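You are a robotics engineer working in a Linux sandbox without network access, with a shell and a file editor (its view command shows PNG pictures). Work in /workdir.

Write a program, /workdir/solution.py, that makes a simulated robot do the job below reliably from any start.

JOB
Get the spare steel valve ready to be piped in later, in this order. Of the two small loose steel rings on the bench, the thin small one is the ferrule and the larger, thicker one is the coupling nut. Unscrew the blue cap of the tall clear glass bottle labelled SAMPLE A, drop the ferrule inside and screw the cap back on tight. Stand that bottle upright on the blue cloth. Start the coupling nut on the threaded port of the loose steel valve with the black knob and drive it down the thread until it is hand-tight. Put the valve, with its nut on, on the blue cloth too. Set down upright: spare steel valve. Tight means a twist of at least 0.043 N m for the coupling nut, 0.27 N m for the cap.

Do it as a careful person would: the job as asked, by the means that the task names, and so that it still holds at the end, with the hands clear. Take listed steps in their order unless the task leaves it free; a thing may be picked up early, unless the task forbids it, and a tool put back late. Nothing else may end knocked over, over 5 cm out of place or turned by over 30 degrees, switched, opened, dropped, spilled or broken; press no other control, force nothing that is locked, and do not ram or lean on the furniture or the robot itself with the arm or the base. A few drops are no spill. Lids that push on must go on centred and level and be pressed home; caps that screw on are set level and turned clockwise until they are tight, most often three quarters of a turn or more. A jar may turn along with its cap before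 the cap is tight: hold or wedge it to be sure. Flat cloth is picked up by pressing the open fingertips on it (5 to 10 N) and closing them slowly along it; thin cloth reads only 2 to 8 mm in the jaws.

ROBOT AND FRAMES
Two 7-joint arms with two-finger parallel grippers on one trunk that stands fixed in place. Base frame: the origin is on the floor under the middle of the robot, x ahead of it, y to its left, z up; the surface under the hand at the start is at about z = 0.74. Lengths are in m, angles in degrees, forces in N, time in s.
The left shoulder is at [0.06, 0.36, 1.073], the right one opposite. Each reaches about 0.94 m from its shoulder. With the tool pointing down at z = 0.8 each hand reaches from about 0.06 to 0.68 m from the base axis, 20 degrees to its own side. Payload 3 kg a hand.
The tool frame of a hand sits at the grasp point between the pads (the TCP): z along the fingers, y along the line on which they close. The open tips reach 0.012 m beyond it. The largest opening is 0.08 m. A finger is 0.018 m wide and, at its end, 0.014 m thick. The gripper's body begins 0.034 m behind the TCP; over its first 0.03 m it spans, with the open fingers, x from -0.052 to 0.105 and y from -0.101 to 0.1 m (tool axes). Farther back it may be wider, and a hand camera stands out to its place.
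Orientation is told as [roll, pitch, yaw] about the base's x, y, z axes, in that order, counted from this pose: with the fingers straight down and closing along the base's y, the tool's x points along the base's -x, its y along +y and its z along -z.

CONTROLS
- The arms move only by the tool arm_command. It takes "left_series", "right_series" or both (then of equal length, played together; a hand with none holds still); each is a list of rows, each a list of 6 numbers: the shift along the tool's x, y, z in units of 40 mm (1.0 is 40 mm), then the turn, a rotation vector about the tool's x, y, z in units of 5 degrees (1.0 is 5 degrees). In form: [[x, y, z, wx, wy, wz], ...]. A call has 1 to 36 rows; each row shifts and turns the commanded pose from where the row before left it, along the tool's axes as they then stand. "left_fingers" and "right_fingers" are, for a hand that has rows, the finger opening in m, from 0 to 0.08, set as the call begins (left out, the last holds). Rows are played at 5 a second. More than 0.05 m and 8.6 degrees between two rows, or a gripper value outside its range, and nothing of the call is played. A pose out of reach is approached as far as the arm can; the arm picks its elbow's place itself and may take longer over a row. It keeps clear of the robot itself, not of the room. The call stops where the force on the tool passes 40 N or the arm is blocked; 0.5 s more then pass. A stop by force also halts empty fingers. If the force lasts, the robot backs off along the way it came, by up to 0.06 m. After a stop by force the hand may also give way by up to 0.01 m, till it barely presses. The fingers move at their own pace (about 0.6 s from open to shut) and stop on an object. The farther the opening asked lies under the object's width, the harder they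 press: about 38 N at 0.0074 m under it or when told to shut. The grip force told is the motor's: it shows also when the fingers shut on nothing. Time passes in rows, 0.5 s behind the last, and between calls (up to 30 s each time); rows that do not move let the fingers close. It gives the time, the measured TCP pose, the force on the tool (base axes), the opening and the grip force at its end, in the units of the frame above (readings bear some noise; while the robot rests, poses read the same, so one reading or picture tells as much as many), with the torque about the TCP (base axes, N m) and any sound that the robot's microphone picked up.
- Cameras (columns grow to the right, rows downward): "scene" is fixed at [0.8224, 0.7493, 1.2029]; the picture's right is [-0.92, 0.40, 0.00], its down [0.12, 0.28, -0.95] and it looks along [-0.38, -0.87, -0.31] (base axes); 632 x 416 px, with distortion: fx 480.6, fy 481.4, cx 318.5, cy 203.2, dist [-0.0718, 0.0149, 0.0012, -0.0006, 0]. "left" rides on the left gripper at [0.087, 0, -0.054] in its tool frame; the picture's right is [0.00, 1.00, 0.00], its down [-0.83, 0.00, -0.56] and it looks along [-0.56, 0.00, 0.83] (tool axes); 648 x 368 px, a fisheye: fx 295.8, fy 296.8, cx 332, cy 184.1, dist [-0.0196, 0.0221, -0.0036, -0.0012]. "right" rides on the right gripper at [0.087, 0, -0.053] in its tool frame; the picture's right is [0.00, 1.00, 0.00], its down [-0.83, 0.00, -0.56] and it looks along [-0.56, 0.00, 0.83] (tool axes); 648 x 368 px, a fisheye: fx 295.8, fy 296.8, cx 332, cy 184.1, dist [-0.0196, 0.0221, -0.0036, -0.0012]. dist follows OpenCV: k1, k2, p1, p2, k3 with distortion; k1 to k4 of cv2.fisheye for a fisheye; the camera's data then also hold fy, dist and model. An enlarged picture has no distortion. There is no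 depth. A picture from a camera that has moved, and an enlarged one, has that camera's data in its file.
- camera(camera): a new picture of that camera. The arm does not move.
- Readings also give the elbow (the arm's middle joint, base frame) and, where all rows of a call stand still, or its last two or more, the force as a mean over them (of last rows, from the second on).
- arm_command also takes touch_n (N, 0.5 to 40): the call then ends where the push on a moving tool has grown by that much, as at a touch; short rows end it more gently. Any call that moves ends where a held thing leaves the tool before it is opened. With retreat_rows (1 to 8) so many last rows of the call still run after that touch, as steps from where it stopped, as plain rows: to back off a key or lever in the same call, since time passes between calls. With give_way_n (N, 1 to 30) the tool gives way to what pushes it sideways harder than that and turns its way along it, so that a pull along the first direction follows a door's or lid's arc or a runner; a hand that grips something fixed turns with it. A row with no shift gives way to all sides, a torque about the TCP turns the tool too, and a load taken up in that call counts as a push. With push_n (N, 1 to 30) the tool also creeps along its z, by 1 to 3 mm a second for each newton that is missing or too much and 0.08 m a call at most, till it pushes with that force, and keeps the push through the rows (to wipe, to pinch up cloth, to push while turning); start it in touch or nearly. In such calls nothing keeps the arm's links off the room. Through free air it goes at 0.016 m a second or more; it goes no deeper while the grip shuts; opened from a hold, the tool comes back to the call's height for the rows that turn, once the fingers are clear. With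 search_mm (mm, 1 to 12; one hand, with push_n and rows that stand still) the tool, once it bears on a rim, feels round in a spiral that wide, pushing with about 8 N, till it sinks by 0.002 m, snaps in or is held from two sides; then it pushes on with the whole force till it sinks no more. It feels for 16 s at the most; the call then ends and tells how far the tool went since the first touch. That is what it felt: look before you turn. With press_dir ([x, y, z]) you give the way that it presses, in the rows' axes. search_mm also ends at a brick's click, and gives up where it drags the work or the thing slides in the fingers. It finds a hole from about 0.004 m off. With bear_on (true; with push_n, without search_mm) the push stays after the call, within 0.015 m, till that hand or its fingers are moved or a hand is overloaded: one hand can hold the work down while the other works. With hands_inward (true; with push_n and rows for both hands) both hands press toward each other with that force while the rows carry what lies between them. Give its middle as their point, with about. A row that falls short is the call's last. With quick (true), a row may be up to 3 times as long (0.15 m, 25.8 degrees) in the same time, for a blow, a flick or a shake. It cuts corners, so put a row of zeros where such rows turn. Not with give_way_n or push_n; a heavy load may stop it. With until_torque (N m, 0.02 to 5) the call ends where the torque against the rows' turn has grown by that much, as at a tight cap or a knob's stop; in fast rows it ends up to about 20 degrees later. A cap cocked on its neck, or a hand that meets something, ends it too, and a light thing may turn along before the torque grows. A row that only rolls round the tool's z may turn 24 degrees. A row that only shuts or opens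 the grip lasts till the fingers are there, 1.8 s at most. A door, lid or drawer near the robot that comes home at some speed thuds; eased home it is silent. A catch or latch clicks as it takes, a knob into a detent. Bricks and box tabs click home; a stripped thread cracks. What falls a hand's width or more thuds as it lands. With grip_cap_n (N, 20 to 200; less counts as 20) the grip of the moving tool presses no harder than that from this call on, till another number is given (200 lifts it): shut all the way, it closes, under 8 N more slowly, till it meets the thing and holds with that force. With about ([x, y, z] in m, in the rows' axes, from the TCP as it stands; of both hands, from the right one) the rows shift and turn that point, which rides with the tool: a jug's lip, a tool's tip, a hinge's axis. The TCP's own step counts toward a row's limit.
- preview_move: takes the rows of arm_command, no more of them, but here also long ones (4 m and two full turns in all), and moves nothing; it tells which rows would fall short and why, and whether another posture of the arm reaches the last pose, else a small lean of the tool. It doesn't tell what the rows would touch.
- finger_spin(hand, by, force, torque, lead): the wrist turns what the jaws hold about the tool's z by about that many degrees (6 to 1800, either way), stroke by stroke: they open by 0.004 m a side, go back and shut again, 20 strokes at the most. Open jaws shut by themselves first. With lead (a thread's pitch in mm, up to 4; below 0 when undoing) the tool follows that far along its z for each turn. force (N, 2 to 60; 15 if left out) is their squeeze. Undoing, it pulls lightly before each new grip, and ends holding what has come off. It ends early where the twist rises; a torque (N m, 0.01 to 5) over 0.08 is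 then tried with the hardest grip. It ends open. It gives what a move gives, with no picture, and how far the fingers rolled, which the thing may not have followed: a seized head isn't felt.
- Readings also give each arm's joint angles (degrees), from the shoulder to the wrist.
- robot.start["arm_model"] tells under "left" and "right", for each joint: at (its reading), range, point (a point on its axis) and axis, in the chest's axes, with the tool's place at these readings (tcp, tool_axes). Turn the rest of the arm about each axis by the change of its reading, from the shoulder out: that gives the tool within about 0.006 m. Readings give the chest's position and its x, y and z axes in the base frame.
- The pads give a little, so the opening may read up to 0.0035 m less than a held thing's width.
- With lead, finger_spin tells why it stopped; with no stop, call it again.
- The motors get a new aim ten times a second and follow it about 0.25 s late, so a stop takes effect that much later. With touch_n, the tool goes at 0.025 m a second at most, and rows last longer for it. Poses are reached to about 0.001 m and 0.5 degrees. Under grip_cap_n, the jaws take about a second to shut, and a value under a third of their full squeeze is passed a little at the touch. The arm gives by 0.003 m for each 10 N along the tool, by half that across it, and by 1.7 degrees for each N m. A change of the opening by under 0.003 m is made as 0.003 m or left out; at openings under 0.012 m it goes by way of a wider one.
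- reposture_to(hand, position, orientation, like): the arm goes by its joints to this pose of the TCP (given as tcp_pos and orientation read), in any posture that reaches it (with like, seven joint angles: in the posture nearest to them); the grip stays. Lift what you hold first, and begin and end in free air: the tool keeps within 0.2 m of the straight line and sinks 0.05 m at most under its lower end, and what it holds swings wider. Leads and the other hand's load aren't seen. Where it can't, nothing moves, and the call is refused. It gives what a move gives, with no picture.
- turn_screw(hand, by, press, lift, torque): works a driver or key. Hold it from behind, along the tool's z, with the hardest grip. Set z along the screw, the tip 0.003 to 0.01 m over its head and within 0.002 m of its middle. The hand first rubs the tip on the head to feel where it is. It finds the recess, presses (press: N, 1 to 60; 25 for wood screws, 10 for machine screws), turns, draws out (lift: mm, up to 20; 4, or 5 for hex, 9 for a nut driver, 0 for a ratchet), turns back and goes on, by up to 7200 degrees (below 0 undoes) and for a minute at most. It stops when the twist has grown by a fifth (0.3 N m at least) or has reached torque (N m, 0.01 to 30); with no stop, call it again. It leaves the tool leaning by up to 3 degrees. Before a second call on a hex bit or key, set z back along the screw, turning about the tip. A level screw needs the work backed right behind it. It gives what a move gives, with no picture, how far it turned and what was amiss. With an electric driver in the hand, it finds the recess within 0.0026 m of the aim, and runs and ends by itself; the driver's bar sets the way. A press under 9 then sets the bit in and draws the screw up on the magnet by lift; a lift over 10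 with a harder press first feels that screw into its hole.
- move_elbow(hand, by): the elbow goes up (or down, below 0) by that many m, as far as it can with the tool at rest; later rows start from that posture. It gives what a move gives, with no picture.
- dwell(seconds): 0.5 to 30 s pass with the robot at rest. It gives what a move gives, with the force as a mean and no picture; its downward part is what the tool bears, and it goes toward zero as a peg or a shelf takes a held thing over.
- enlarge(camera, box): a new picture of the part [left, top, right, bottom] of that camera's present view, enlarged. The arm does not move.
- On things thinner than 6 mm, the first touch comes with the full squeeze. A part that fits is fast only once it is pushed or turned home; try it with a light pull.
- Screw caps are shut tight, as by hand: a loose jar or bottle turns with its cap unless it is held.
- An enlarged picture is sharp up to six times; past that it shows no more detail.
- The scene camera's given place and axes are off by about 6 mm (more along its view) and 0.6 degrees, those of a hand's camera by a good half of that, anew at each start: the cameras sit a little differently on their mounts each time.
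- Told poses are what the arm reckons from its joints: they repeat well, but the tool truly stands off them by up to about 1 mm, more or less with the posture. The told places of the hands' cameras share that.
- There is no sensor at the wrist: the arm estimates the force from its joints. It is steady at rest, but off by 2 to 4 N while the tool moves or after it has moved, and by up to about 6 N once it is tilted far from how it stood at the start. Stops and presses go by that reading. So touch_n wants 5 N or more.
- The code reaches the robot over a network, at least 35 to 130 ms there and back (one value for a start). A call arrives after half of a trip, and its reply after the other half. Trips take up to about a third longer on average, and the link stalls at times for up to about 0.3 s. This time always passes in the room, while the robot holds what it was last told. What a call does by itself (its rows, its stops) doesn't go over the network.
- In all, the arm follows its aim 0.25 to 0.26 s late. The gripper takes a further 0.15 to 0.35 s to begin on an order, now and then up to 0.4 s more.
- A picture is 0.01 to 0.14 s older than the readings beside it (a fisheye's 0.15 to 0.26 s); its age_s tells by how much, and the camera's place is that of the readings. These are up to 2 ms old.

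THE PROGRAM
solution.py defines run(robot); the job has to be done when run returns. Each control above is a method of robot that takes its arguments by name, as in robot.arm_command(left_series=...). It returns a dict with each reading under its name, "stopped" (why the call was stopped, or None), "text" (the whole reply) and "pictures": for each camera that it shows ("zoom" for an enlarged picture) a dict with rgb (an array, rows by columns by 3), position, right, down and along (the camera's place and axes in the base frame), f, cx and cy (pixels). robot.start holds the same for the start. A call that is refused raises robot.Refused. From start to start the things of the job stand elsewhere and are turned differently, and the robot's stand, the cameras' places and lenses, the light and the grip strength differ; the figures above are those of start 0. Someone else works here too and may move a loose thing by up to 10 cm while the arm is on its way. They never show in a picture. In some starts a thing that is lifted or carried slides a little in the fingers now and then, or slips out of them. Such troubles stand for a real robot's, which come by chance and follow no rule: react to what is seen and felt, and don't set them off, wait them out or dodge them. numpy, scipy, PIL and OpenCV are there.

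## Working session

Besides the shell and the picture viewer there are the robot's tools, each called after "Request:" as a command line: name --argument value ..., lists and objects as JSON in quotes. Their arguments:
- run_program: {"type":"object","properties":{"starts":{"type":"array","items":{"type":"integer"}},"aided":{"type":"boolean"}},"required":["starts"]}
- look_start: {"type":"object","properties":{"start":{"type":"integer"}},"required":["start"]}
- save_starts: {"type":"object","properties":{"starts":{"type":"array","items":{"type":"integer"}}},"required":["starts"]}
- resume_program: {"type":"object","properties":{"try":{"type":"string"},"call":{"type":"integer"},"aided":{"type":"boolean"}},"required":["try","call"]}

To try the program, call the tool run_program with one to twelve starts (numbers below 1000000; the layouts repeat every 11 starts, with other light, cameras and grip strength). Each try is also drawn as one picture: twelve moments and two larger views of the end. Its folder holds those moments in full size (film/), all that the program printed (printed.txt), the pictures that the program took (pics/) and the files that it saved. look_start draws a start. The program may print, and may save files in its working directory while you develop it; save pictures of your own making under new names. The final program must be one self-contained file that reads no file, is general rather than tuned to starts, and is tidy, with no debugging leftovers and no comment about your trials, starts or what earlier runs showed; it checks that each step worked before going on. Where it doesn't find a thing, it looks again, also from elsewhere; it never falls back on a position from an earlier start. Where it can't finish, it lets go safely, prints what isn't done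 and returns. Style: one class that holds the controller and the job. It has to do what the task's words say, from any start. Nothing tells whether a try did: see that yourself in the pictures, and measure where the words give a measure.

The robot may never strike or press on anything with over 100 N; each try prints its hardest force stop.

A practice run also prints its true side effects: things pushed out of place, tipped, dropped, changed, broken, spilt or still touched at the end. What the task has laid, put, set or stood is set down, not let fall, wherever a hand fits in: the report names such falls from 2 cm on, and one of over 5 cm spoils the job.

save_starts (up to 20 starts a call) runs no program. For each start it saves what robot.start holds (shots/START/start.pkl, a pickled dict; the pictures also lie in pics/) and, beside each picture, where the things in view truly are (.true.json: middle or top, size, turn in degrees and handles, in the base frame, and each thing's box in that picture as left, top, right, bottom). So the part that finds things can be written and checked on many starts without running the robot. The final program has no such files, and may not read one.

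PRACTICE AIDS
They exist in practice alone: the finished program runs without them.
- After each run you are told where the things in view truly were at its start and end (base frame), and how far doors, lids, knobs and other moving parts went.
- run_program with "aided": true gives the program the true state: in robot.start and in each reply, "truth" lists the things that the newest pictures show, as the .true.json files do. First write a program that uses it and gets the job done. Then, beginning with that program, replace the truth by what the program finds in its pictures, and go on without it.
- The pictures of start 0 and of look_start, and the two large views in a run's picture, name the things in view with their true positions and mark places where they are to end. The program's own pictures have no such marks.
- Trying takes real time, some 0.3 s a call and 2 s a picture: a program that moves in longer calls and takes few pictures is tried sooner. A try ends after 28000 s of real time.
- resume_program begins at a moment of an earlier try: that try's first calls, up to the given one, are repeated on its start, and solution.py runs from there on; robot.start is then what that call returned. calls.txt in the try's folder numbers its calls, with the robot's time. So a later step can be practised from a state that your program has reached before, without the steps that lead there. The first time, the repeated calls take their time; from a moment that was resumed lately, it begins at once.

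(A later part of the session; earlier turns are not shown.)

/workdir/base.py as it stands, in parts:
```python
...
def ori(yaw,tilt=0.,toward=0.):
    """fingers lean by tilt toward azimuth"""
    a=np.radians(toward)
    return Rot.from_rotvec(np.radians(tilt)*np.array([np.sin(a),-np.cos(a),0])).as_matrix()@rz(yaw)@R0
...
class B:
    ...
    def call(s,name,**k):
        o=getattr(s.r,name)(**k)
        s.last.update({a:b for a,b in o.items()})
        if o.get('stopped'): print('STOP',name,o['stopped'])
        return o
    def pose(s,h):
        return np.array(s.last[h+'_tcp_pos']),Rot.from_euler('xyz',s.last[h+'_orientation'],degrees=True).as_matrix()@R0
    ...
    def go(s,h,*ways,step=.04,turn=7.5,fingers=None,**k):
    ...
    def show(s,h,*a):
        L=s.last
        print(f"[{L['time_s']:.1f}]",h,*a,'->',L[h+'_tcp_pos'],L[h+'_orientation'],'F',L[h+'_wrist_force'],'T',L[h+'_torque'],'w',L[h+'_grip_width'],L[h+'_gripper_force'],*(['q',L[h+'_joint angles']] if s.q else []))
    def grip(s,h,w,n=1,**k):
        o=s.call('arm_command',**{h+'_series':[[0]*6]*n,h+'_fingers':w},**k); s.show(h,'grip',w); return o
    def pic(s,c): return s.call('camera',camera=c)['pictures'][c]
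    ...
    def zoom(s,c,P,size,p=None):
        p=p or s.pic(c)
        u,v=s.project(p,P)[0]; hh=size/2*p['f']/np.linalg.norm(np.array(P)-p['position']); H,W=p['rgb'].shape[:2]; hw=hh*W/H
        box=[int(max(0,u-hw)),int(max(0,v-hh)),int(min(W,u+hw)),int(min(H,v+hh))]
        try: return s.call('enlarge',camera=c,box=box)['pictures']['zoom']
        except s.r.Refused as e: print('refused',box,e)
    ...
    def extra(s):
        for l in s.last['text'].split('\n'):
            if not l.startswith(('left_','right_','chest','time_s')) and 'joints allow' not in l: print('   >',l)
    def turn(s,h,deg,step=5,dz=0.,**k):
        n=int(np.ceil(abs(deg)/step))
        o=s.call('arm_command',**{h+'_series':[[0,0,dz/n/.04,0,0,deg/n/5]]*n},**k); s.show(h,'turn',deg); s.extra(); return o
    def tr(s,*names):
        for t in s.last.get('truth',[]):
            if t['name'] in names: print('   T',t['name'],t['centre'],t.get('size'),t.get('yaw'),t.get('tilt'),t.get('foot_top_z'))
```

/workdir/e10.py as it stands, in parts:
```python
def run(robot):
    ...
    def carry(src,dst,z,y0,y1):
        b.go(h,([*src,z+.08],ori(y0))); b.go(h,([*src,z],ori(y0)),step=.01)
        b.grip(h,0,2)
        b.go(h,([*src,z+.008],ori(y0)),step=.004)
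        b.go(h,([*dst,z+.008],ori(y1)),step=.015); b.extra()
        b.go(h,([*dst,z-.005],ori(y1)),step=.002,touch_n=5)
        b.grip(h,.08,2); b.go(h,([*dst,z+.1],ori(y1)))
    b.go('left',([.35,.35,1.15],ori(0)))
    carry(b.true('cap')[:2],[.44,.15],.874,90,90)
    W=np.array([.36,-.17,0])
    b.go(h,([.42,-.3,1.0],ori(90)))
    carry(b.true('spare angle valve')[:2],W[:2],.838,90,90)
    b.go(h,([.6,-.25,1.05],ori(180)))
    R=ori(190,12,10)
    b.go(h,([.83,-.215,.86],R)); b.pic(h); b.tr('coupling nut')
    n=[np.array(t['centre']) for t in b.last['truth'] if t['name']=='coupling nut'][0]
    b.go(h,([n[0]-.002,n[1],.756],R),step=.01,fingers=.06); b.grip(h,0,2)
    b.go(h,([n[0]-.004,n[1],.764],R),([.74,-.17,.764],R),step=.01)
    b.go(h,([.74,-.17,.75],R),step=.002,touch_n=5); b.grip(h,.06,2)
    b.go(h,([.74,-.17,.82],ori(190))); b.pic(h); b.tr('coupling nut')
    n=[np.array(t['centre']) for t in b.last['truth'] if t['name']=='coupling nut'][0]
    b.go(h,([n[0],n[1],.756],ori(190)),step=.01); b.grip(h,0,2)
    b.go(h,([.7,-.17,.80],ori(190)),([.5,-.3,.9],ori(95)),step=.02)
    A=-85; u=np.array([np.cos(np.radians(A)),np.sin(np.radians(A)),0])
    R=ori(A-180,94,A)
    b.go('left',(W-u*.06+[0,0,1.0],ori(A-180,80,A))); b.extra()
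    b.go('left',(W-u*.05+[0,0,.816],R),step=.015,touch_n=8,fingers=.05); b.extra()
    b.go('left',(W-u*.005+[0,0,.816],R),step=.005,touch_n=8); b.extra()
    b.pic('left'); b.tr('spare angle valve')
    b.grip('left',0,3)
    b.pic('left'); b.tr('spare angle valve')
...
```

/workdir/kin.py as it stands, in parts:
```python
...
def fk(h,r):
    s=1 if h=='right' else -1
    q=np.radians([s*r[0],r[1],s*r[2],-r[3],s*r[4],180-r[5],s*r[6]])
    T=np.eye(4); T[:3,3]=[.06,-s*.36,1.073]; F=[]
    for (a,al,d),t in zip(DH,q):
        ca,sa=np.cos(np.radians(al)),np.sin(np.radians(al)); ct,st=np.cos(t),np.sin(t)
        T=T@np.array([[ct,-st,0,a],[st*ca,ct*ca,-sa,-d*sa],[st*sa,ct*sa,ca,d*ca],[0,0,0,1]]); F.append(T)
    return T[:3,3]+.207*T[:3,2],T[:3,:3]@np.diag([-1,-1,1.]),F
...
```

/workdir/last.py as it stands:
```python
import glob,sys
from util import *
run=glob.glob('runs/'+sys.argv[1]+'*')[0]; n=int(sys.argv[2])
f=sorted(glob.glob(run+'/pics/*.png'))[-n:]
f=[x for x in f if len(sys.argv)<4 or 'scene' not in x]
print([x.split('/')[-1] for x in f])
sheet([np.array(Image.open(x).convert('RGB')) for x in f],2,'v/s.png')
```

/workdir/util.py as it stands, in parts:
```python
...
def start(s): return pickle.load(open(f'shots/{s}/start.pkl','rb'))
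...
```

View /workdir/start0/pics/000_scene.png

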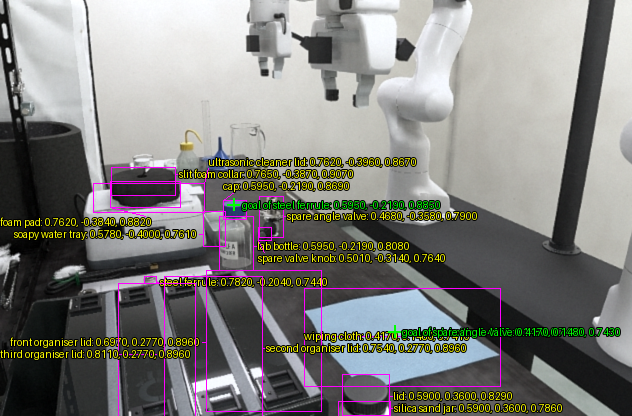

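View /workdir/start0/pics/000_right.png

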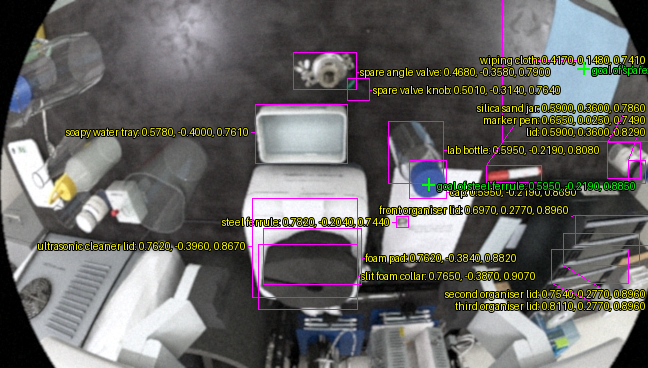

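```bash
cd /workdir; cat runs/014_start1/calls.txt | cut -c1-200; cat runs/014_start1/printed.txt | cut -c1-260; ls runs/014_start1 runs/014_start1/pics runs/014_start1/film
```

```text
1 3.2 s arm_command
2 6.2 s arm_command
3 8.5 s arm_command
4 10.6 s arm_command
5 11.8 s arm_command
6 17.5 s arm_command
7 19.7 s arm_command
8 21.3 s arm_command
9 22.6 s arm_command
10 25.6 s arm_command
11 27.5 s arm_command
12 29.9 s arm_command
13 31.8 s arm_command
14 33.0 s arm_command
15 38.1 s arm_command
16 39.9 s arm_command
17 41.7 s arm_command
18 43.0 s arm_command
19 46.2 s arm_command
20 48.4 s arm_command
21 48.6 s camera
22 51.4 s arm_command
23 53.4 s arm_command
24 56.6 s arm_command
25 58.9 s arm_command
26 60.3 s arm_command
27 61.4 s arm_command
28 61.5 s camera
29 63.6 s arm_command
30 65.2 s arm_command
31 69.3 s arm_command
32 75.5 s arm_command
33 82.9 s arm_command
34 84.4 s arm_command
35 84.6 s camera
36 86.4 s arm_command
37 86.6 s camera
38 89.2 s arm_command
39 91.1 s arm_command
40 91.2 s camera
41 91.4 s camera
42 91.5 s camera
43 91.7 s enlarge
[3.2] left go [0.35 0.35 1.15] -> [0.3504, 0.3494, 1.1497] [0.0, 0.0, 0.0] F [-1.2, 0.6, 0.6] T [-0.11, -0.24, -0.09] w 0.0801 0.0 q [13.2, -50.8, -8.2, 149.6, -6.4, 80.9, 9.0]
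[6.2] right go [ 0.49  -0.218  0.954] -> [0.4899, -0.2177, 0.9537] [-0.1, 0.0, 90.1] F [-1.1, -2.5, 1.9] T [0.3, -0.17, 0.12] w 0.0801 0.1 q [12.0, -5.9, 6.3, 144.7, 1.0, 41.0, -72.5]
[8.5] right go [ 0.49  -0.218  0.874] -> [0.4894, -0.2187, 0.873] [-0.1, -0.1, 89.9] F [0.1, -2.0, -0.1] T [0.34, -0.04, 0.15] w 0.0801 0.0 q [11.8, 5.2, 6.2, 146.9, -1.1, 27.9, -70.9]
[10.6] right grip 0 -> [0.4895, -0.2187, 0.8732] [-0.1, -0.1, 89.9] F [0.9, -1.9, 0.4] T [0.32, 0.02, 0.16] w 0.047 33.4 q [11.8, 5.2, 6.2, 146.8, -1.0, 27.9, -71.0]
[11.8] right go [ 0.49  -0.218  0.882] -> [0.4905, -0.2177, 0.8823] [0.2, 0.3, 89.9] F [0.6, -0.3, -2.8] T [0.17, -0.02, 0.01] w 0.047 33.9 q [11.9, 4.1, 6.3, 146.3, -1.3, 29.9, -70.6]
[17.5] right go [0.44  0.15  0.882] -> [0.4399, 0.1498, 0.8826] [-0.1, 0.0, 89.9] F [-0.5, -1.3, -0.6] T [0.16, -0.12, 0.03] w 0.047 33.3 q [38.1, 29.6, 16.3, 107.8, -11.6, 44.1, -29.1]
STOP arm_command stopped in row 7 (right hand): the force on the tool changed by as much as was asked; the commanded pose now lies on the row's line, as far along as the tool got
[19.7] right go [0.44  0.15  0.869] -> [0.44, 0.1498, 0.8744] [-0.1, 0.0, 89.9] F [-0.5, -1.1, -0.4] T [0.25, -0.14, 0.16] w 0.047 33.1 q [38.2, 30.5, 16.1, 107.8, -12.0, 43.3, -28.9]
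[21.3] right grip 0.08 -> [0.44, 0.1498, 0.8744] [-0.1, 0.0, 89.9] F [-0.5, -1.1, 0.9] T [0.24, -0.13, 0.16] w 0.0801 0.0 q [38.2, 30.5, 16.1, 107.8, -12.0, 43.3, -28.9]
[22.6] right go [0.44  0.15  0.974] -> [0.4402, 0.1494, 0.9731] [-0.1, 0.0, 89.9] F [-0.8, -1.8, 1.0] T [0.37, -0.13, 0.21] w 0.0801 0.0 q [36.4, 21.6, 18.6, 105.4, -8.4, 54.2, -31.2]
[25.6] right go [ 0.42 -0.3   1.  ] -> [0.4222, -0.3007, 0.9984] [0.2, -0.5, 90.4] F [-1.3, -2.7, 0.0] T [0.37, -0.17, 0.2] w 0.0801 0.0 q [12.5, -26.3, -3.5, 156.9, -1.3, 49.5, -80.2]
[27.5] right go [ 0.39  -0.497  0.918] -> [0.3897, -0.4968, 0.9198] [0.2, 0.0, 90.0] F [0.3, -1.3, 1.7] T [0.26, 0.05, 0.1] w 0.0801 0.0 q [-1.9, -18.2, -23.1, 162.7, -12.4, 34.8, -103.7]
[29.9] right go [ 0.39  -0.497  0.838] -> [0.3903, -0.4973, 0.8376] [-0.2, 0.4, 89.9] F [-1.3, 0.7, 0.4] T [0.05, -0.21, 0.16] w 0.0801 0.1 q [2.7, -0.2, -25.4, 163.8, -1.4, 16.0, -111.3]
[31.8] right grip 0 -> [0.3903, -0.4972, 0.8374] [-0.1, 0.4, 89.9] F [-2.5, 0.5, 1.5] T [0.06, -0.17, 0.16] w 0.0255 33.1 q [2.7, -0.2, -25.4, 163.8, -1.4, 16.1, -111.2]
[33.0] right go [ 0.39  -0.497  0.846] -> [0.3903, -0.4972, 0.8466] [-0.1, -0.2, 89.9] F [0.3, 0.6, -3.1] T [0.09, 0.01, 0.03] w 0.0255 33.1 q [2.3, -2.5, -25.7, 163.9, -2.5, 18.3, -110.9]
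[38.1] right go [ 0.36  -0.17   0.846] -> [0.3598, -0.1695, 0.8443] [-0.1, -0.2, 89.9] F [0.4, -0.7, -1.0] T [0.09, -0.07, 0.02] w 0.0252 32.9 q [26.3, -2.1, 6.4, 164.3, 1.2, 17.5, -58.4]
STOP arm_command stopped in row 6 (right hand): the force on the tool changed by as much as was asked; the commanded pose now lies on the row's line, as far along as the tool got
[39.9] right go [ 0.36  -0.17   0.833] -> [0.3596, -0.1697, 0.838] [0.2, 0.2, 89.9] F [0.3, -0.9, -2.1] T [0.16, -0.04, 0.09] w 0.0252 32.8 q [26.1, -0.6, 6.4, 164.0, 0.1, 16.9, -57.5]
[41.7] right grip 0.08 -> [0.3599, -0.1695, 0.8381] [0.1, 0.2, 89.9] F [0.2, -0.8, 1.4] T [0.17, -0.03, 0.09] w 0.0798 0.1 q [26.1, -0.6, 6.4, 164.0, 0.0, 16.8, -57.5]
[43.0] right go [ 0.36  -0.17   0.938] -> [0.3589, -0.1704, 0.9383] [0.1, 0.1, 89.9] F [0.5, -1.6, -1.5] T [0.26, -0.1, 0.11] w 0.0798 0.1 q [27.2, -20.8, 5.9, 162.8, 3.3, 38.1, -59.9]
[46.2] right go [ 0.6  -0.25  1.05] -> [0.6007, -0.2488, 1.0502] [0.1, 0.0, -179.6] F [0.2, -0.4, 1.4] T [0.08, -0.08, -0.01] w 0.0798 0.1 q [26.0, 2.0, -14.5, 119.3, 0.5, 58.8, -169.2]
[48.4] right go [ 0.83  -0.215  0.86 ] -> [0.8306, -0.215, 0.8611] [-0.3, 11.9, -170.2] F [-1.0, -1.0, 0.3] T [0.19, -0.13, -0.03] w 0.0798 0.1 q [16.9, 51.4, -8.5, 75.3, 9.7, 41.9, -184.1]
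   T coupling nut [0.85, -0.215, 0.748] [0.034, 0.032, 0.015] -90.0 0 [0.74, 0.755]
[51.4] right go [ 0.848 -0.215  0.756] -> [0.8486, -0.2155, 0.7562] [0.1, 12.3, -170.1] F [-2.1, 0.4, -0.5] T [-0.14, -0.2, 0.18] w 0.0599 0.0 q [15.5, 67.3, -7.8, 62.4, 10.3, 38.5, -184.0]
[53.4] right grip 0 -> [0.8484, -0.2156, 0.7552] [0.1, 12.3, -170.1] F [-0.2, -1.1, 1.5] T [0.0, 0.01, 0.23] w 0.0322 32.7 q [15.4, 67.5, -7.7, 62.3, 10.3, 38.5, -184.0]
[56.6] right go [ 0.74  -0.17   0.764] -> [0.7396, -0.1707, 0.7639] [0.0, 11.7, -169.6] F [-0.1, -0.7, 0.1] T [0.08, -0.12, 0.19] w 0.0322 33.4 q [23.4, 49.3, -8.0, 96.5, 11.0, 23.2, -181.2]
STOP arm_command stopped in row 7 (right hand): the force on the tool changed by as much as was asked; the commanded pose now lies on the row's line, as far along as the tool got
[58.9] right go [ 0.74 -0.17  0.75] -> [0.7408, -0.1693, 0.755] [0.1, 12.4, -170.1] F [-0.3, -1.3, 0.6] T [0.3, -0.15, 0.15] w 0.0322 33.1 q [23.5, 50.6, -7.8, 96.0, 10.8, 21.8, -180.4]
[60.3] right grip 0.06 -> [0.7401, -0.1699, 0.755] [0.1, 12.4, -170.1] F [-1.2, 0.4, 2.2] T [0.18, -0.21, 0.11] w 0.0602 0.0 q [23.4, 50.5, -7.8, 96.2, 10.8, 21.7, -180.5]
[61.4] right go [ 0.74 -0.17  0.82] -> [0.7401, -0.1706, 0.8197] [0.1, 0.1, -170.2] F [-0.2, 0.0, -1.0] T [0.25, -0.06, 0.14] w 0.0602 0.0 q [22.3, 46.1, -8.1, 88.1, 8.0, 46.2, -178.7]
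   T coupling nut [0.742, -0.169, 0.748] [0.034, 0.032, 0.015] -90.0 0 [0.74, 0.755]
[63.6] right go [ 0.742 -0.169  0.756] -> [0.742, -0.1681, 0.7559] [0.1, -0.2, -170.1] F [-1.3, -0.2, 1.2] T [0.12, -0.25, 0.13] w 0.0602 0.1 q [22.3, 54.1, -8.0, 84.3, 9.5, 42.4, -179.3]
[65.2] right grip 0 -> [0.7419, -0.1682, 0.7559] [0.1, -0.1, -170.1] F [-0.1, -0.3, 0.7] T [0.13, -0.13, 0.12] w 0.0322 32.7 q [22.3, 54.0, -8.0, 84.4, 9.4, 42.4, -179.3]
[69.3] right go [ 0.5 -0.3  0.9] -> [0.5006, -0.3015, 0.9] [-0.1, -0.2, 95.4] F [0.5, -0.9, 1.1] T [0.23, -0.08, 0.06] w 0.0322 32.9 q [39.4, 0.0, -31.8, 148.0, 0.5, 31.9, -88.2]
[75.5] left go [ 0.3548 -0.1102  1.    ] -> [0.3537, -0.1097, 0.9996] [-0.5, 79.7, 94.8] F [-2.5, -1.5, -3.4] T [-0.25, -0.16, 0.25] w 0.0801 0.0 q [47.4, 1.1, 2.3, 144.7, 135.0, 53.0, 23.7]
STOP arm_command stopped in row 13 (left hand): the arm was blocked (forearm on something outside); the commanded pose is now the measured one
[82.9] left go [ 0.3556 -0.1202  0.816 ] -> [0.3566, -0.1201, 0.8384] [-177.5, 87.2, -82.8] F [-2.4, -2.0, -4.6] T [-0.39, -0.27, 0.19] w 0.0501 0.1 q [44.4, 35.0, 0.4, 137.1, 139.4, 86.7, 4.8]
   > the left forearm leant on something, up to 17 N
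   > stops so far: 1
   > stopped in row 13 (left hand): the arm was blocked (forearm on something outside); the commanded pose is now the measured one
STOP arm_command stopped in row 5 (left hand): the arm was blocked (forearm on something outside); the commanded pose is now the measured one
[84.4] left go [ 0.3596 -0.165   0.816 ] -> [0.3593, -0.1345, 0.8402] [-167.7, 86.4, -73.2] F [-2.9, -1.7, -3.4] T [-0.28, -0.23, 0.29] w 0.0501 0.2 q [44.8, 35.9, 1.1, 134.9, 140.0, 86.0, 4.7]
   > the left forearm leant on something, up to 47 N
   > hardest press of base, trunk or arm so far: 46 N
   > stops so far: 2
   > stopped in row 5 (left hand): the arm was blocked (forearm on something outside); the commanded pose is now the measured one
   T spare angle valve [0.362, -0.171, 0.79] [0.081, 0.072, 0.1] -43.0 0 [0.74, 0.84]
[86.4] left grip 0 -> [0.3593, -0.1349, 0.8398] [-169.2, 86.6, -74.7] F [-2.9, -2.3, -3.7] T [-0.24, -0.12, 0.3] w 0.0 25.8 q [44.8, 35.9, 1.2, 134.8, 140.1, 85.8, 4.8]
   T spare angle valve [0.362, -0.171, 0.79] [0.081, 0.072, 0.1] -43.0 0 [0.74, 0.84]
[89.2] right go [ 0.36 -0.17  0.89] -> [0.3599, -0.1695, 0.8897] [-0.2, 0.0, 94.9] F [-0.7, -1.6, 0.8] T [0.36, -0.17, 0.03] w 0.0322 32.7 q [46.4, -12.2, -15.6, 164.3, -7.2, 27.4, -57.4]
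   > hardest press of base, trunk or arm so far: 46 N
   > stops so far: 2
[91.1] right go [ 0.36  -0.17   0.864] -> [0.3599, -0.1702, 0.8645] [-0.2, -0.1, 94.9] F [-0.7, -0.8, 2.0] T [0.23, -0.19, 0.23] w 0.0322 32.8 q [47.2, -6.8, -16.2, 164.5, -5.1, 21.8, -59.0]
   > hardest press of base, trunk or arm so far: 46 N
   > stops so far: 2
   T spare angle valve [0.362, -0.171, 0.79] [0.081, 0.072, 0.1] -43.0 0 [0.74, 0.84]
   T coupling nut [0.36, -0.17, 0.856] [0.034, 0.032, 0.015] 174.0 0 [0.849, 0.864]
runs/014_start1:
calls.txt
film
film.png
pics
printed.txt
solution.py

runs/014_start1/film:
00_0s.png
01_6s.png
02_18s.png
03_23s.png
04_38s.png
05_46s.png
06_57s.png
07_64s.png
08_75s.png
09_83s.png
10_92s.png
11_92s.png

runs/014_start1/pics:
000_left.json
000_left.png
000_right.json
000_right.png
000_scene.json
000_scene.png
028_right.json
028_right.png
037_right.json
037_right.png
048_left.json
048_left.png
050_left.json
050_left.png
054_left.json
054_left.png
055_right.json
055_right.png
056_scene.json
056_scene.png
057_zoom.json
057_zoom.png
```

View /workdir/runs/014_start1/film/11_92s.png

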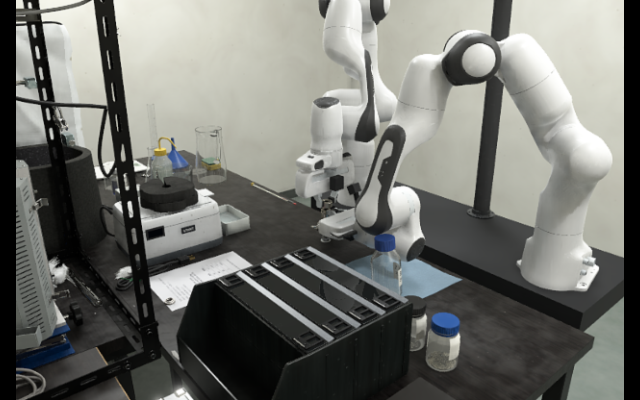

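```bash
cd /workdir; cat > t1.py <<'E'
from kin import *
np.set_printoptions(precision=3,suppress=True)
p,R,F=fk('left',[44.4, 35.0, 0.4, 137.1, 139.4, 86.7, 4.8])
print(p,R)
for i,T in enumerate(F): print(i+1,T[:3,3],'x',T[:3,0],'y',T[:3,1],'z',T[:3,2])
import util
s=util.start(0); print(s.keys()); print(s['arm_model'])
E
python3 t1.py
```

```text
[ 0.357 -0.12   0.838] [[-0.007 -0.997  0.082]
 [ 0.049 -0.082 -0.995]
 [ 0.999 -0.003  0.05 ]]
1 [0.06  0.36  1.073] x [ 0.714 -0.7    0.   ] y [0.7   0.714 0.   ] z [0. 0. 1.]
2 [0.06  0.36  1.073] x [ 0.585 -0.573 -0.574] y [-0.41   0.401 -0.819] z [0.7   0.714 0.   ]
3 [0.189 0.233 1.332] x [ 0.58  -0.578 -0.574] y [ 0.704  0.71  -0.004] z [ 0.41  -0.401  0.819]
4 [0.237 0.185 1.285] x [-0.704  0.697 -0.137] y [ 0.095 -0.1   -0.99 ] z [-0.704 -0.71   0.004]
5 [0.332 0.09  0.916] x [ 0.077 -0.991  0.107] y [-0.993 -0.086 -0.086] z [ 0.095 -0.1   -0.99 ]
6 [0.332 0.09  0.916] x [ 0.09  -0.042 -0.995] y [-0.082  0.995 -0.05 ] z [0.993 0.086 0.086]
7 [0.34  0.086 0.828] x [ 0.007 -0.049 -0.999] y [0.997 0.082 0.003] z [ 0.082 -0.995  0.05 ]
dict_keys(['stopped', 'text', 'time_s', 'left_tcp_pos', 'left_orientation', 'left_wrist_force', 'left_torque', 'left_grip_width', 'left_gripper_force', 'left_joint angles', 'left_elbow', 'right_tcp_pos', 'right_orientation', 'right_wrist_force', 'right_torque', 'right_grip_width', 'right_gripper_force', 'right_joint angles', 'right_elbow', 'chest position', 'chest axes', 'pictures', 'arm_model'])
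{'left': {'at': [23.7, -9.38, 5.29, 119.73, 0.95, 69.61, 28.62], 'range': [[-164.0, 164.0], [-99.0, 99.0], [-164.0, 164.0], [6.0, 174.0], [-164.0, 164.0], [-33.0, 179.0], [-209.0, 119.0]], 'point': [[0.06, 0.36, 0.0], [0.06, 0.36, 0.0], [0.0128, 0.3807, 0.3118], [0.084, 0.3412, 0.3252], [0.4246, 0.1539, 0.2688], [0.4246, 0.1539, 0.2688], [0.5019, 0.1118, 0.1618]], 'axis': [[0.0, 0.0, -1.0], [0.4019, 0.9157, 0.0], [0.1493, -0.0655, -0.9866], [0.4836, 0.8752, 0.015], [-0.823, 0.4488, 0.3483], [0.4785, 0.8781, -0.0006], [0.0002, 0.0006, 1.0]], 'slides': [False, False, False, False, False, False, False], 'tcp': [0.5018, 0.1117, 0.0618], 'tool_axes': [[-1.0, -0.0005, 0.0002], [-0.0005, 1.0, -0.0006], [-0.0002, -0.0006, -1.0]]}, 'right': {'at': [3.83, -27.52, -1.92, 135.13, -0.89, 72.33, 2.4], 'range': [[-164.0, 164.0], [-99.0, 99.0], [-164.0, 164.0], [6.0, 174.0], [-164.0, 164.0], [-33.0, 179.0], [-209.0, 119.0]], 'point': [[0.06, -0.36, 0.0], [0.06, -0.36, 0.0], [-0.0857, -0.3698, 0.2802], [-0.0125, -0.3676, 0.3183], [0.3781, -0.3525, 0.2807], [0.3781, -0.3525, 0.2807], [0.4661, -0.3488, 0.1738]], 'axis': [[0.0, 0.0, 1.0], [-0.0668, 0.9978, 0.0], [-0.461, -0.0309, 0.8869], [-0.0371, 0.9992, 0.0155], [0.9522, 0.0401, -0.3028], [-0.0418, 0.9991, 0.0006], [0.0007, 0.0007, -1.0]], 'slides': [False, False, False, False, False, False, False], 'tcp': [0.4662, -0.3487, 0.0738], 'tool_axes': [[-1.0, 0.0, -0.0007], [0.0, 1.0, 0.0007], [0.0007, 0.0007, -1.0]]}}
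```

```bash
cd /workdir; sed -e 's/\[.44,.15\]/[.39,.16]/; s/W=np.array(\[.36,-.17,0\])/W=np.array([.39,-.25,0])/; s/A=-85/A=-80/; s/ori(95)/ori(100)/g; s/\[.5,-.3,.9\]/[.5,-.36,.92]/' e10.py > e11.py; cat base.py e11.py > solution.py; grep -n "W=\|A=" e11.py
```

```text
12:    W=np.array([.39,-.25,0])
26:    A=-80; u=np.array([np.cos(np.radians(A)),np.sin(np.radians(A)),0])
```

Request:
run_program --starts '[1]' --aided true

```text
start 1: the program ran to its end; ended at 93 s after 43 calls; force stops 0; side effects: spare valve is still touched; coupling nut is still touched; picture: runs/015_start1/film.png
truly, at the start (base frame, m): lab bottle middle [0.49, -0.218, 0.808], turned -128.0 degrees; steel ferrule middle [0.853, -0.144, 0.744], turned 164.0 degrees; wiping cloth middle [0.367, 0.098, 0.741], its own corners [[0.244, 0.224, 0.741], [0.24, -0.015, 0.741], [0.481, -0.022, 0.741], [0.486, 0.217, 0.741]], 100% lying open; spare angle valve middle [0.39, -0.497, 0.79], turned -39.0 degrees; slit foam collar middle [0.715, -0.436, 0.907]; front organiser lid middle [0.647, 0.227, 0.896], turned to -0.0 degrees (shut 0.0, open 100.0); cap middle [0.49, -0.218, 0.869], turned -128.0 degrees; spare valve knob middle [0.346, -0.465, 0.764], turned to -0.0 degrees (shut 0.0, open 180.0); foam pad middle [0.712, -0.434, 0.882]; ultrasonic cleaner lid middle [0.712, -0.446, 0.867], turned to -0.0 degrees (shut 0.0, open 100.0); soapy water tray middle [0.528, -0.45, 0.761], turned -90.0 degrees; second organiser lid middle [0.704, 0.227, 0.896], turned to -0.0 degrees (shut 0.0, open 100.0); third organiser lid middle [0.761, 0.227, 0.896], turned to -0.0 degrees (shut 0.0, open 100.0); measuring jug middle [0.59, -0.7, 0.812], turned -70.0 degrees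; ultrasonic cleaner start key middle [0.704, -0.343, 0.815], slid to -0.0 (shut 0.0, open 0.002); lab thermometer middle [0.26, -0.6, 0.745], turned -90.0 degrees
truly, at the end (base frame, m): lab bottle middle [0.391, 0.161, 0.809], turned -128.0 degrees; steel ferrule middle [0.853, -0.144, 0.744], turned 164.0 degrees; wiping cloth middle [0.367, 0.098, 0.741], its own corners [[0.244, 0.224, 0.741], [0.24, -0.015, 0.741], [0.481, -0.022, 0.741], [0.486, 0.217, 0.741]], 100% lying open; spare angle valve middle [0.392, -0.25, 0.79], turned -42.0 degrees; coupling nut middle [0.39, -0.25, 0.856], turned 179.0 degrees; spare valve knob middle [0.349, -0.215, 0.764], turned to 0.0 degrees (shut 0.0, open 180.0); soapy water tray middle [0.528, -0.45, 0.761], turned -90.0 degrees; marker pen middle [0.605, -0.025, 0.749], turned -82.0 degrees; ultrasonic cleaner start key middle [0.704, -0.343, 0.815], slid to -0.0 (shut 0.0, open 0.002); method sheet middle [0.734, -0.196, 0.74], its own corners [[0.607, -0.103, 0.74], [0.605, -0.285, 0.74], [0.862, -0.289, 0.74], [0.864, -0.107, 0.74]], 100% lying open; spare lead plug middle [0.734, -0.308, 0.748], turned -90.0 degrees; foam pad middle [0.712, -0.434, 0.882]; slit foam collar middle [0.715, -0.436, 0.907]; ultrasonic cleaner lid middle [0.712, -0.446, 0.867], turned to -0.0 degrees (shut 0.0, open 100.0); ultrasonic cleaner middle [0.721, -0.444, 0.802], turned -91.0 degrees; lab thermometer middle [0.26, -0.6, 0.745], turned -90.0 degrees
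truly, parts that move: front organiser lid turns from 0 (shut) to 100 (open) degrees: -0 at the start, -0 to -0 on the way, -0 at the end; spare valve knob turns from 0 (shut) to 180 (open) degrees: -0 at the start, -0 to -0 on the way, 0 at the end; ultrasonic cleaner lid turns from 0 (shut) to 100 (open) degrees: -0 at the start, -0 to -0 on the way, -0 at the end; second organiser lid turns from 0 (shut) to 100 (open) degrees: -0 at the start, -0 to -0 on the way, -0 at the end; third organiser lid turns from 0 (shut) to 100 (open) degrees: -0 at the start, -0 to -0 on the way, -0 at the end; ultrasonic cleaner start key slides from 0 (shut) to 2 (open) mm: -0 at the start, -0 to -0 on the way, -0 at the end; flange clamp jaw turns from 0 (shut) to 110 (open) degrees: -0 at the start, -0 to -0 on the way, -0 at the end; rear organiser lid turns from 0 (shut) to 100 (open) degrees: -0 at the start, -0 to -0 on the way, -0 at the end
23.8, 50.4, -8.2, 96.0, 12.4, 22.4, -181.7]
[59.4] right grip 0.06 -> [0.7403, -0.1699, 0.7564] [-0.3, 12.0, -170.1] F [-1.3, -2.1, 1.1] T [0.26, -0.13, 0.18] w 0.0602 0.0 q [23.8, 50.4, -8.2, 96.0, 12.3, 22.4, -181.7]
[60.4] right go [ 0.74 -0.17  0.82] -> [0.739, -0.1702, 0.8201] [0.4, 0.3, -170.0] F [-1.7, -1.6, -0.3] T [0.27, -0.11, 0.12] w 0.0602 0.1 q [23.4, 46.0, -9.3, 88.6, 8.7, 45.8, -179.2]
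   T coupling nut [0.742, -0.169, 0.748] [0.034, 0.032, 0.015] -91.0 0 [0.74, 0.755]
[62.6] right go [ 0.742 -0.169  0.756] -> [0.742, -0.1691, 0.7559] [0.0, 0.0, -170.0] F [-1.1, -0.9, 1.2] T [0.24, -0.11, 0.12] w 0.0602 0.0 q [23.0, 54.0, -8.9, 84.6, 10.8, 42.3, -180.3]
[64.3] right grip 0 -> [0.7418, -0.1689, 0.756] [-0.2, -0.2, -169.9] F [-0.4, -0.1, 1.9] T [0.13, -0.17, 0.1] w 0.0322 33.2 q [22.8, 54.0, -8.7, 84.4, 10.8, 42.5, -180.4]
[68.9] right go [ 0.5  -0.36  0.92] -> [0.4996, -0.3595, 0.919] [0.0, 0.1, 99.8] F [0.1, -1.0, 0.6] T [0.3, -0.04, 0.1] w 0.0322 33.2 q [33.5, -4.0, -33.9, 148.4, -4.1, 35.0, -96.7]
[75.1] left go [ 0.3796 -0.1909  1.    ] -> [0.3787, -0.1905, 0.9999] [0.6, 79.9, 100.7] F [-1.8, -1.5, -2.9] T [-0.32, -0.11, 0.17] w 0.0801 0.0 q [44.8, 12.0, 10.9, 129.5, 145.3, 44.8, 19.3]
[83.2] left go [ 0.3813 -0.2008  0.816 ] -> [0.383, -0.2003, 0.8163] [-177.1, 86.0, -77.1] F [-1.9, -2.2, -2.4] T [-0.15, -0.21, 0.13] w 0.0501 0.1 q [45.4, 44.3, 6.0, 122.2, 149.0, 80.1, 3.2]
[85.8] left go [ 0.3891 -0.2451  0.816 ] -> [0.3886, -0.2456, 0.8161] [-177.3, 86.1, -77.4] F [-1.9, 0.1, -4.4] T [-0.36, -0.15, 0.26] w 0.0501 0.0 q [47.0, 47.7, 7.6, 114.0, 150.8, 75.0, 3.8]
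   T spare angle valve [0.393, -0.249, 0.79] [0.081, 0.072, 0.1] -39.0 0 [0.74, 0.84]
[87.6] left grip 0 -> [0.389, -0.2456, 0.8166] [179.2, 85.8, -80.7] F [-1.6, -0.4, -2.0] T [-0.34, -0.09, 0.31] w 0.0224 33.4 q [46.9, 47.7, 7.7, 114.0, 150.8, 75.2, 3.9]
   T spare angle valve [0.392, -0.25, 0.79] [0.081, 0.072, 0.1] -42.0 0 [0.74, 0.84]
[90.0] right go [ 0.39 -0.25  0.89] -> [0.3901, -0.2504, 0.8907] [-0.1, 0.1, 99.9] F [-1.1, -1.7, 0.0] T [0.37, -0.25, 0.27] w 0.0322 32.4 q [40.2, -14.2, -24.8, 165.3, -12.9, 28.2, -72.5]
[91.8] right go [ 0.39  -0.25   0.864] -> [0.3905, -0.2504, 0.8642] [0.3, -0.2, 99.9] F [-1.1, -1.8, -0.6] T [0.21, -0.11, 0.15] w 0.0322 33.1 q [42.3, -8.1, -26.3, 165.3, -8.7, 22.5, -75.7]
   T spare angle valve [0.392, -0.25, 0.79] [0.081, 0.072, 0.1] -42.0 0 [0.74, 0.84]
   T coupling nut [0.39, -0.25, 0.856] [0.034, 0.032, 0.015] 179.0 1 [0.848, 0.864]
```

```bash
cd /workdir; python3 last.py 015 4
```

```text
['054_left.png', '055_right.png', '056_scene.png', '057_zoom.png']
```

View /workdir/v/s.png

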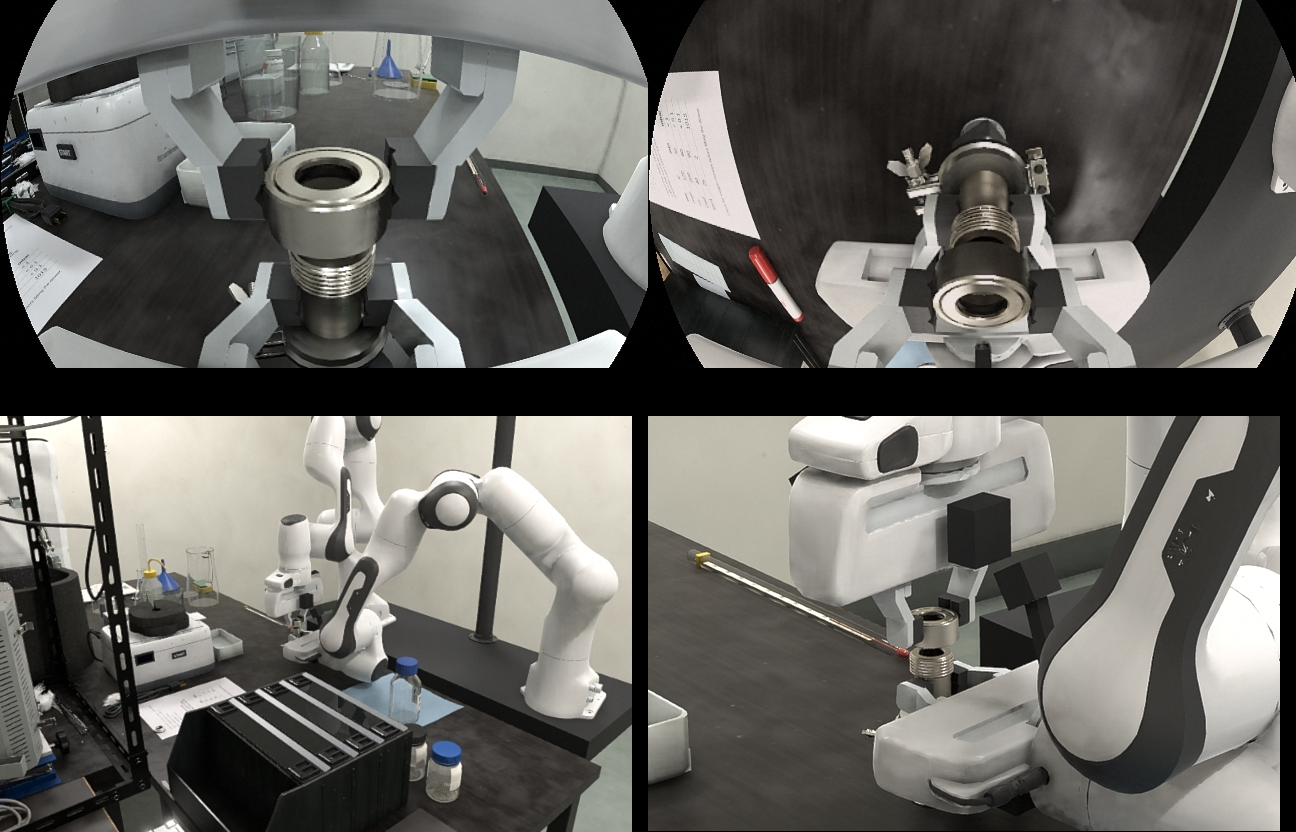

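```bash
cd /workdir; cat > e12.py <<'E'
def run(robot):
    b=B(robot); h='right'
    c=np.array([.392,-.25,0])
    def see(): b.pic('left'); b.tr('coupling nut','spare angle valve')
    b.go(h,(c+[0,0,.862],ori(135)))
    b.go(h,(c+[0,0,.845],ori(135)),step=.002,touch_n=5); b.extra(); see()
    b.call('arm_command',right_series=[[0]*6]*3,push_n=8,search_mm=3); b.show(h,'search'); b.extra(); see()
    b.zoom('scene',c+[0,0.03,.87],.2)
    for k in range(8):
        o=b.turn(h,70,7.5,push_n=6,until_torque=.3); see(); b.show('left')
        if o['stopped']: break
        p,R=b.pose(h)
        b.grip(h,.045,2)
        b.go(h,(p,ori(135)))
        b.grip(h,0,2)
    b.zoom('scene',c+[0,0.03,.87],.2)
E
cat base.py e12.py > solution.py
```

```text
(no output)
```

Request:
resume_program --try "015_start1" --call 43 --aided true

```text
start 1: the program ran to its end; ended at 170 s after 46 calls; force stops 0; side effects: spare valve is still touched; coupling nut is still touched; picture: runs/016_start1/film.png
truly, at the start (base frame, m): lab bottle middle [0.49, -0.218, 0.808], turned -128.0 degrees; steel ferrule middle [0.853, -0.144, 0.744], turned 164.0 degrees; wiping cloth middle [0.367, 0.098, 0.741], its own corners [[0.244, 0.224, 0.741], [0.24, -0.015, 0.741], [0.481, -0.022, 0.741], [0.486, 0.217, 0.741]], 100% lying open; spare angle valve middle [0.39, -0.497, 0.79], turned -39.0 degrees; slit foam collar middle [0.715, -0.436, 0.907]; front organiser lid middle [0.647, 0.227, 0.896], turned to -0.0 degrees (shut 0.0, open 100.0); cap middle [0.49, -0.218, 0.869], turned -128.0 degrees; spare valve knob middle [0.346, -0.465, 0.764], turned to -0.0 degrees (shut 0.0, open 180.0); foam pad middle [0.712, -0.434, 0.882]; ultrasonic cleaner lid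 middle [0.712, -0.446, 0.867], turned to -0.0 degrees (shut 0.0, open 100.0); soapy water tray middle [0.528, -0.45, 0.761], turned -90.0 degrees; second organiser lid middle [0.704, 0.227, 0.896], turned to -0.0 degrees (shut 0.0, open 100.0); third organiser lid middle [0.761, 0.227, 0.896], turned to -0.0 degrees (shut 0.0, open 100.0); measuring jug middle [0.59, -0.7, 0.812], turned -70.0 degrees; ultrasonic cleaner start key middle [0.704, -0.343, 0.815], slid to -0.0 (shut 0.0, open 0.002); lab thermometer middle [0.26, -0.6, 0.745], turned -90.0 degrees
truly, at the end (base frame, m): lab bottle middle [0.391, 0.161, 0.809], turned -128.0 degrees; steel ferrule middle [0.853, -0.144, 0.744], turned 164.0 degrees; wiping cloth middle [0.367, 0.098, 0.741], its own corners [[0.244, 0.224, 0.741], [0.24, -0.015, 0.741], [0.481, -0.022, 0.741], [0.486, 0.217, 0.741]], 100% lying open; spare angle valve middle [0.391, -0.248, 0.79], turned -46.0 degrees; coupling nut middle [0.389, -0.249, 0.835], turned 23.0 degrees; spare valve knob middle [0.351, -0.21, 0.764], turned to 0.0 degrees (shut 0.0, open 180.0); soapy water tray middle [0.528, -0.45, 0.761], turned -90.0 degrees; marker pen middle [0.605, -0.025, 0.749], turned -82.0 degrees; ultrasonic cleaner start key middle [0.704, -0.343, 0.815], slid to -0.0 (shut 0.0, open 0.002); method sheet middle [0.734, -0.196, 0.74], its own corners [[0.607, -0.103, 0.74], [0.605, -0.285, 0.74], [0.862, -0.289, 0.74], [0.864, -0.107, 0.74]], 100% lying open; spare lead plug middle [0.734, -0.308, 0.748], turned -90.0 degrees; foam pad middle [0.712, -0.434, 0.882]; ultrasonic cleaner lid middle [0.712, -0.446, 0.867], turned to -0.0 degrees (shut 0.0, open 100.0); slit foam collar middle [0.715, -0.436, 0.907]; ultrasonic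 cleaner middle [0.721, -0.444, 0.802], turned -91.0 degrees; lab thermometer middle [0.26, -0.6, 0.745], turned -90.0 degrees
truly, parts that move: front organiser lid turns from 0 (shut) to 100 (open) degrees: -0 at the start, -0 to -0 on the way, -0 at the end; spare valve knob turns from 0 (shut) to 180 (open) degrees: -0 at the start, -0 to -0 on the way, 0 at the end; ultrasonic cleaner lid turns from 0 (shut) to 100 (open) degrees: -0 at the start, -0 to -0 on the way, -0 at the end; second organiser lid turns from 0 (shut) to 100 (open) degrees: -0 at the start, -0 to -0 on the way, -0 at the end; third organiser lid turns from 0 (shut) to 100 (open) degrees: -0 at the start, -0 to -0 on the way, -0 at the end; ultrasonic cleaner start key slides from 0 (shut) to 2 (open) mm: -0 at the start, -0 to -0 on the way, -0 at the end; flange clamp jaw turns from 0 (shut) to 110 (open) degrees: -0 at the start, -0 to -0 on the way, -0 at the end; rear organiser lid turns from 0 (shut) to 100 (open) degrees: -0 at the start, -0 to -0 on the way, -0 at the end
0.3886, -0.2496, 0.8392] [0.4, -0.4, 135.2] F [-1.8, -1.2, 2.2] T [0.33, -0.22, 0.16] w 0.0445 0.0
[148.6] right grip 0 -> [0.3887, -0.2495, 0.8393] [0.4, -0.4, 135.1] F [-1.4, -0.8, 1.8] T [0.32, -0.19, 0.17] w 0.0316 33.0
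[151.2] right turn 70 -> [0.3891, -0.2495, 0.8389] [0.1, 0.0, 64.7] F [-3.1, 0.2, 4.9] T [-0.1, -0.24, 0.08] w 0.0316 32.9
   T spare angle valve [0.391, -0.248, 0.79] [0.081, 0.072, 0.1] -44.0 1 [0.74, 0.84]
   T coupling nut [0.389, -0.249, 0.835] [0.034, 0.032, 0.015] 137.0 1 [0.828, 0.843]
[151.2] left -> [0.3883, -0.2451, 0.8163] [174.3, 86.1, -85.7] F [-1.0, -2.3, -3.0] T [-0.17, -0.06, 0.18] w 0.0224 33.2
[153.3] right grip 0.045 -> [0.389, -0.2495, 0.8389] [0.0, 0.0, 64.8] F [-1.5, 0.7, 1.6] T [-0.09, -0.2, 0.08] w 0.0445 0.0
[155.9] right go [ 0.3891 -0.2495  0.8389] -> [0.3888, -0.2489, 0.8377] [0.0, -0.2, 135.3] F [0.0, 0.6, 3.6] T [0.21, 0.05, 0.19] w 0.0445 0.1
[157.4] right grip 0 -> [0.3887, -0.2492, 0.8382] [0.3, -0.4, 135.3] F [-2.1, -1.3, 5.3] T [0.2, -0.27, 0.17] w 0.0316 33.0
[160.0] right turn 70 -> [0.389, -0.2496, 0.8379] [0.2, -0.1, 65.1] F [-2.9, -3.4, 8.2] T [0.12, -0.25, 0.14] w 0.0316 32.9
   T spare angle valve [0.391, -0.248, 0.79] [0.081, 0.072, 0.1] -44.0 0 [0.74, 0.84]
   T coupling nut [0.389, -0.25, 0.835] [0.034, 0.032, 0.015] 66.0 0 [0.827, 0.843]
[160.0] left -> [0.3882, -0.2453, 0.8162] [174.0, 86.1, -86.1] F [-1.2, -2.2, -3.2] T [-0.3, -0.06, 0.15] w 0.0224 32.9
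[162.0] right grip 0.045 -> [0.3889, -0.2495, 0.8378] [0.1, 0.0, 65.0] F [-1.8, -1.6, 0.5] T [0.23, -0.14, 0.12] w 0.0445 0.0
[164.7] right go [ 0.389  -0.2496  0.8379] -> [0.3888, -0.2493, 0.8371] [0.4, -0.5, 135.4] F [-2.4, -0.2, 4.1] T [0.27, -0.09, 0.09] w 0.0445 0.1
[166.6] right grip 0 -> [0.3885, -0.2495, 0.8377] [0.4, -0.3, 135.4] F [-3.2, -1.3, 6.9] T [-0.05, -0.18, 0.19] w 0.0316 32.5
STOP arm_command stopped in row 8 (right hand): the torque grew by the amount asked; the commanded pose is now the measured one
[169.6] right turn 70 -> [0.3888, -0.249, 0.8375] [0.3, 0.1, 93.5] F [-0.3, -2.5, 1.7] T [0.26, -0.07, 0.24] w 0.0316 33.1
   > stopped in row 8 (right hand): the torque grew by the amount asked; the commanded pose is now the measured one
   T spare angle valve [0.391, -0.248, 0.79] [0.081, 0.072, 0.1] -46.0 0 [0.74, 0.84]
   T coupling nut [0.389, -0.249, 0.835] [0.034, 0.032, 0.015] 23.0 0 [0.827, 0.842]
[169.6] left -> [0.3883, -0.2447, 0.8161] [177.2, 85.9, -83.6] F [-1.7, -2.5, -3.1] T [-0.27, -0.1, 0.1] w 0.0224 33.2
```

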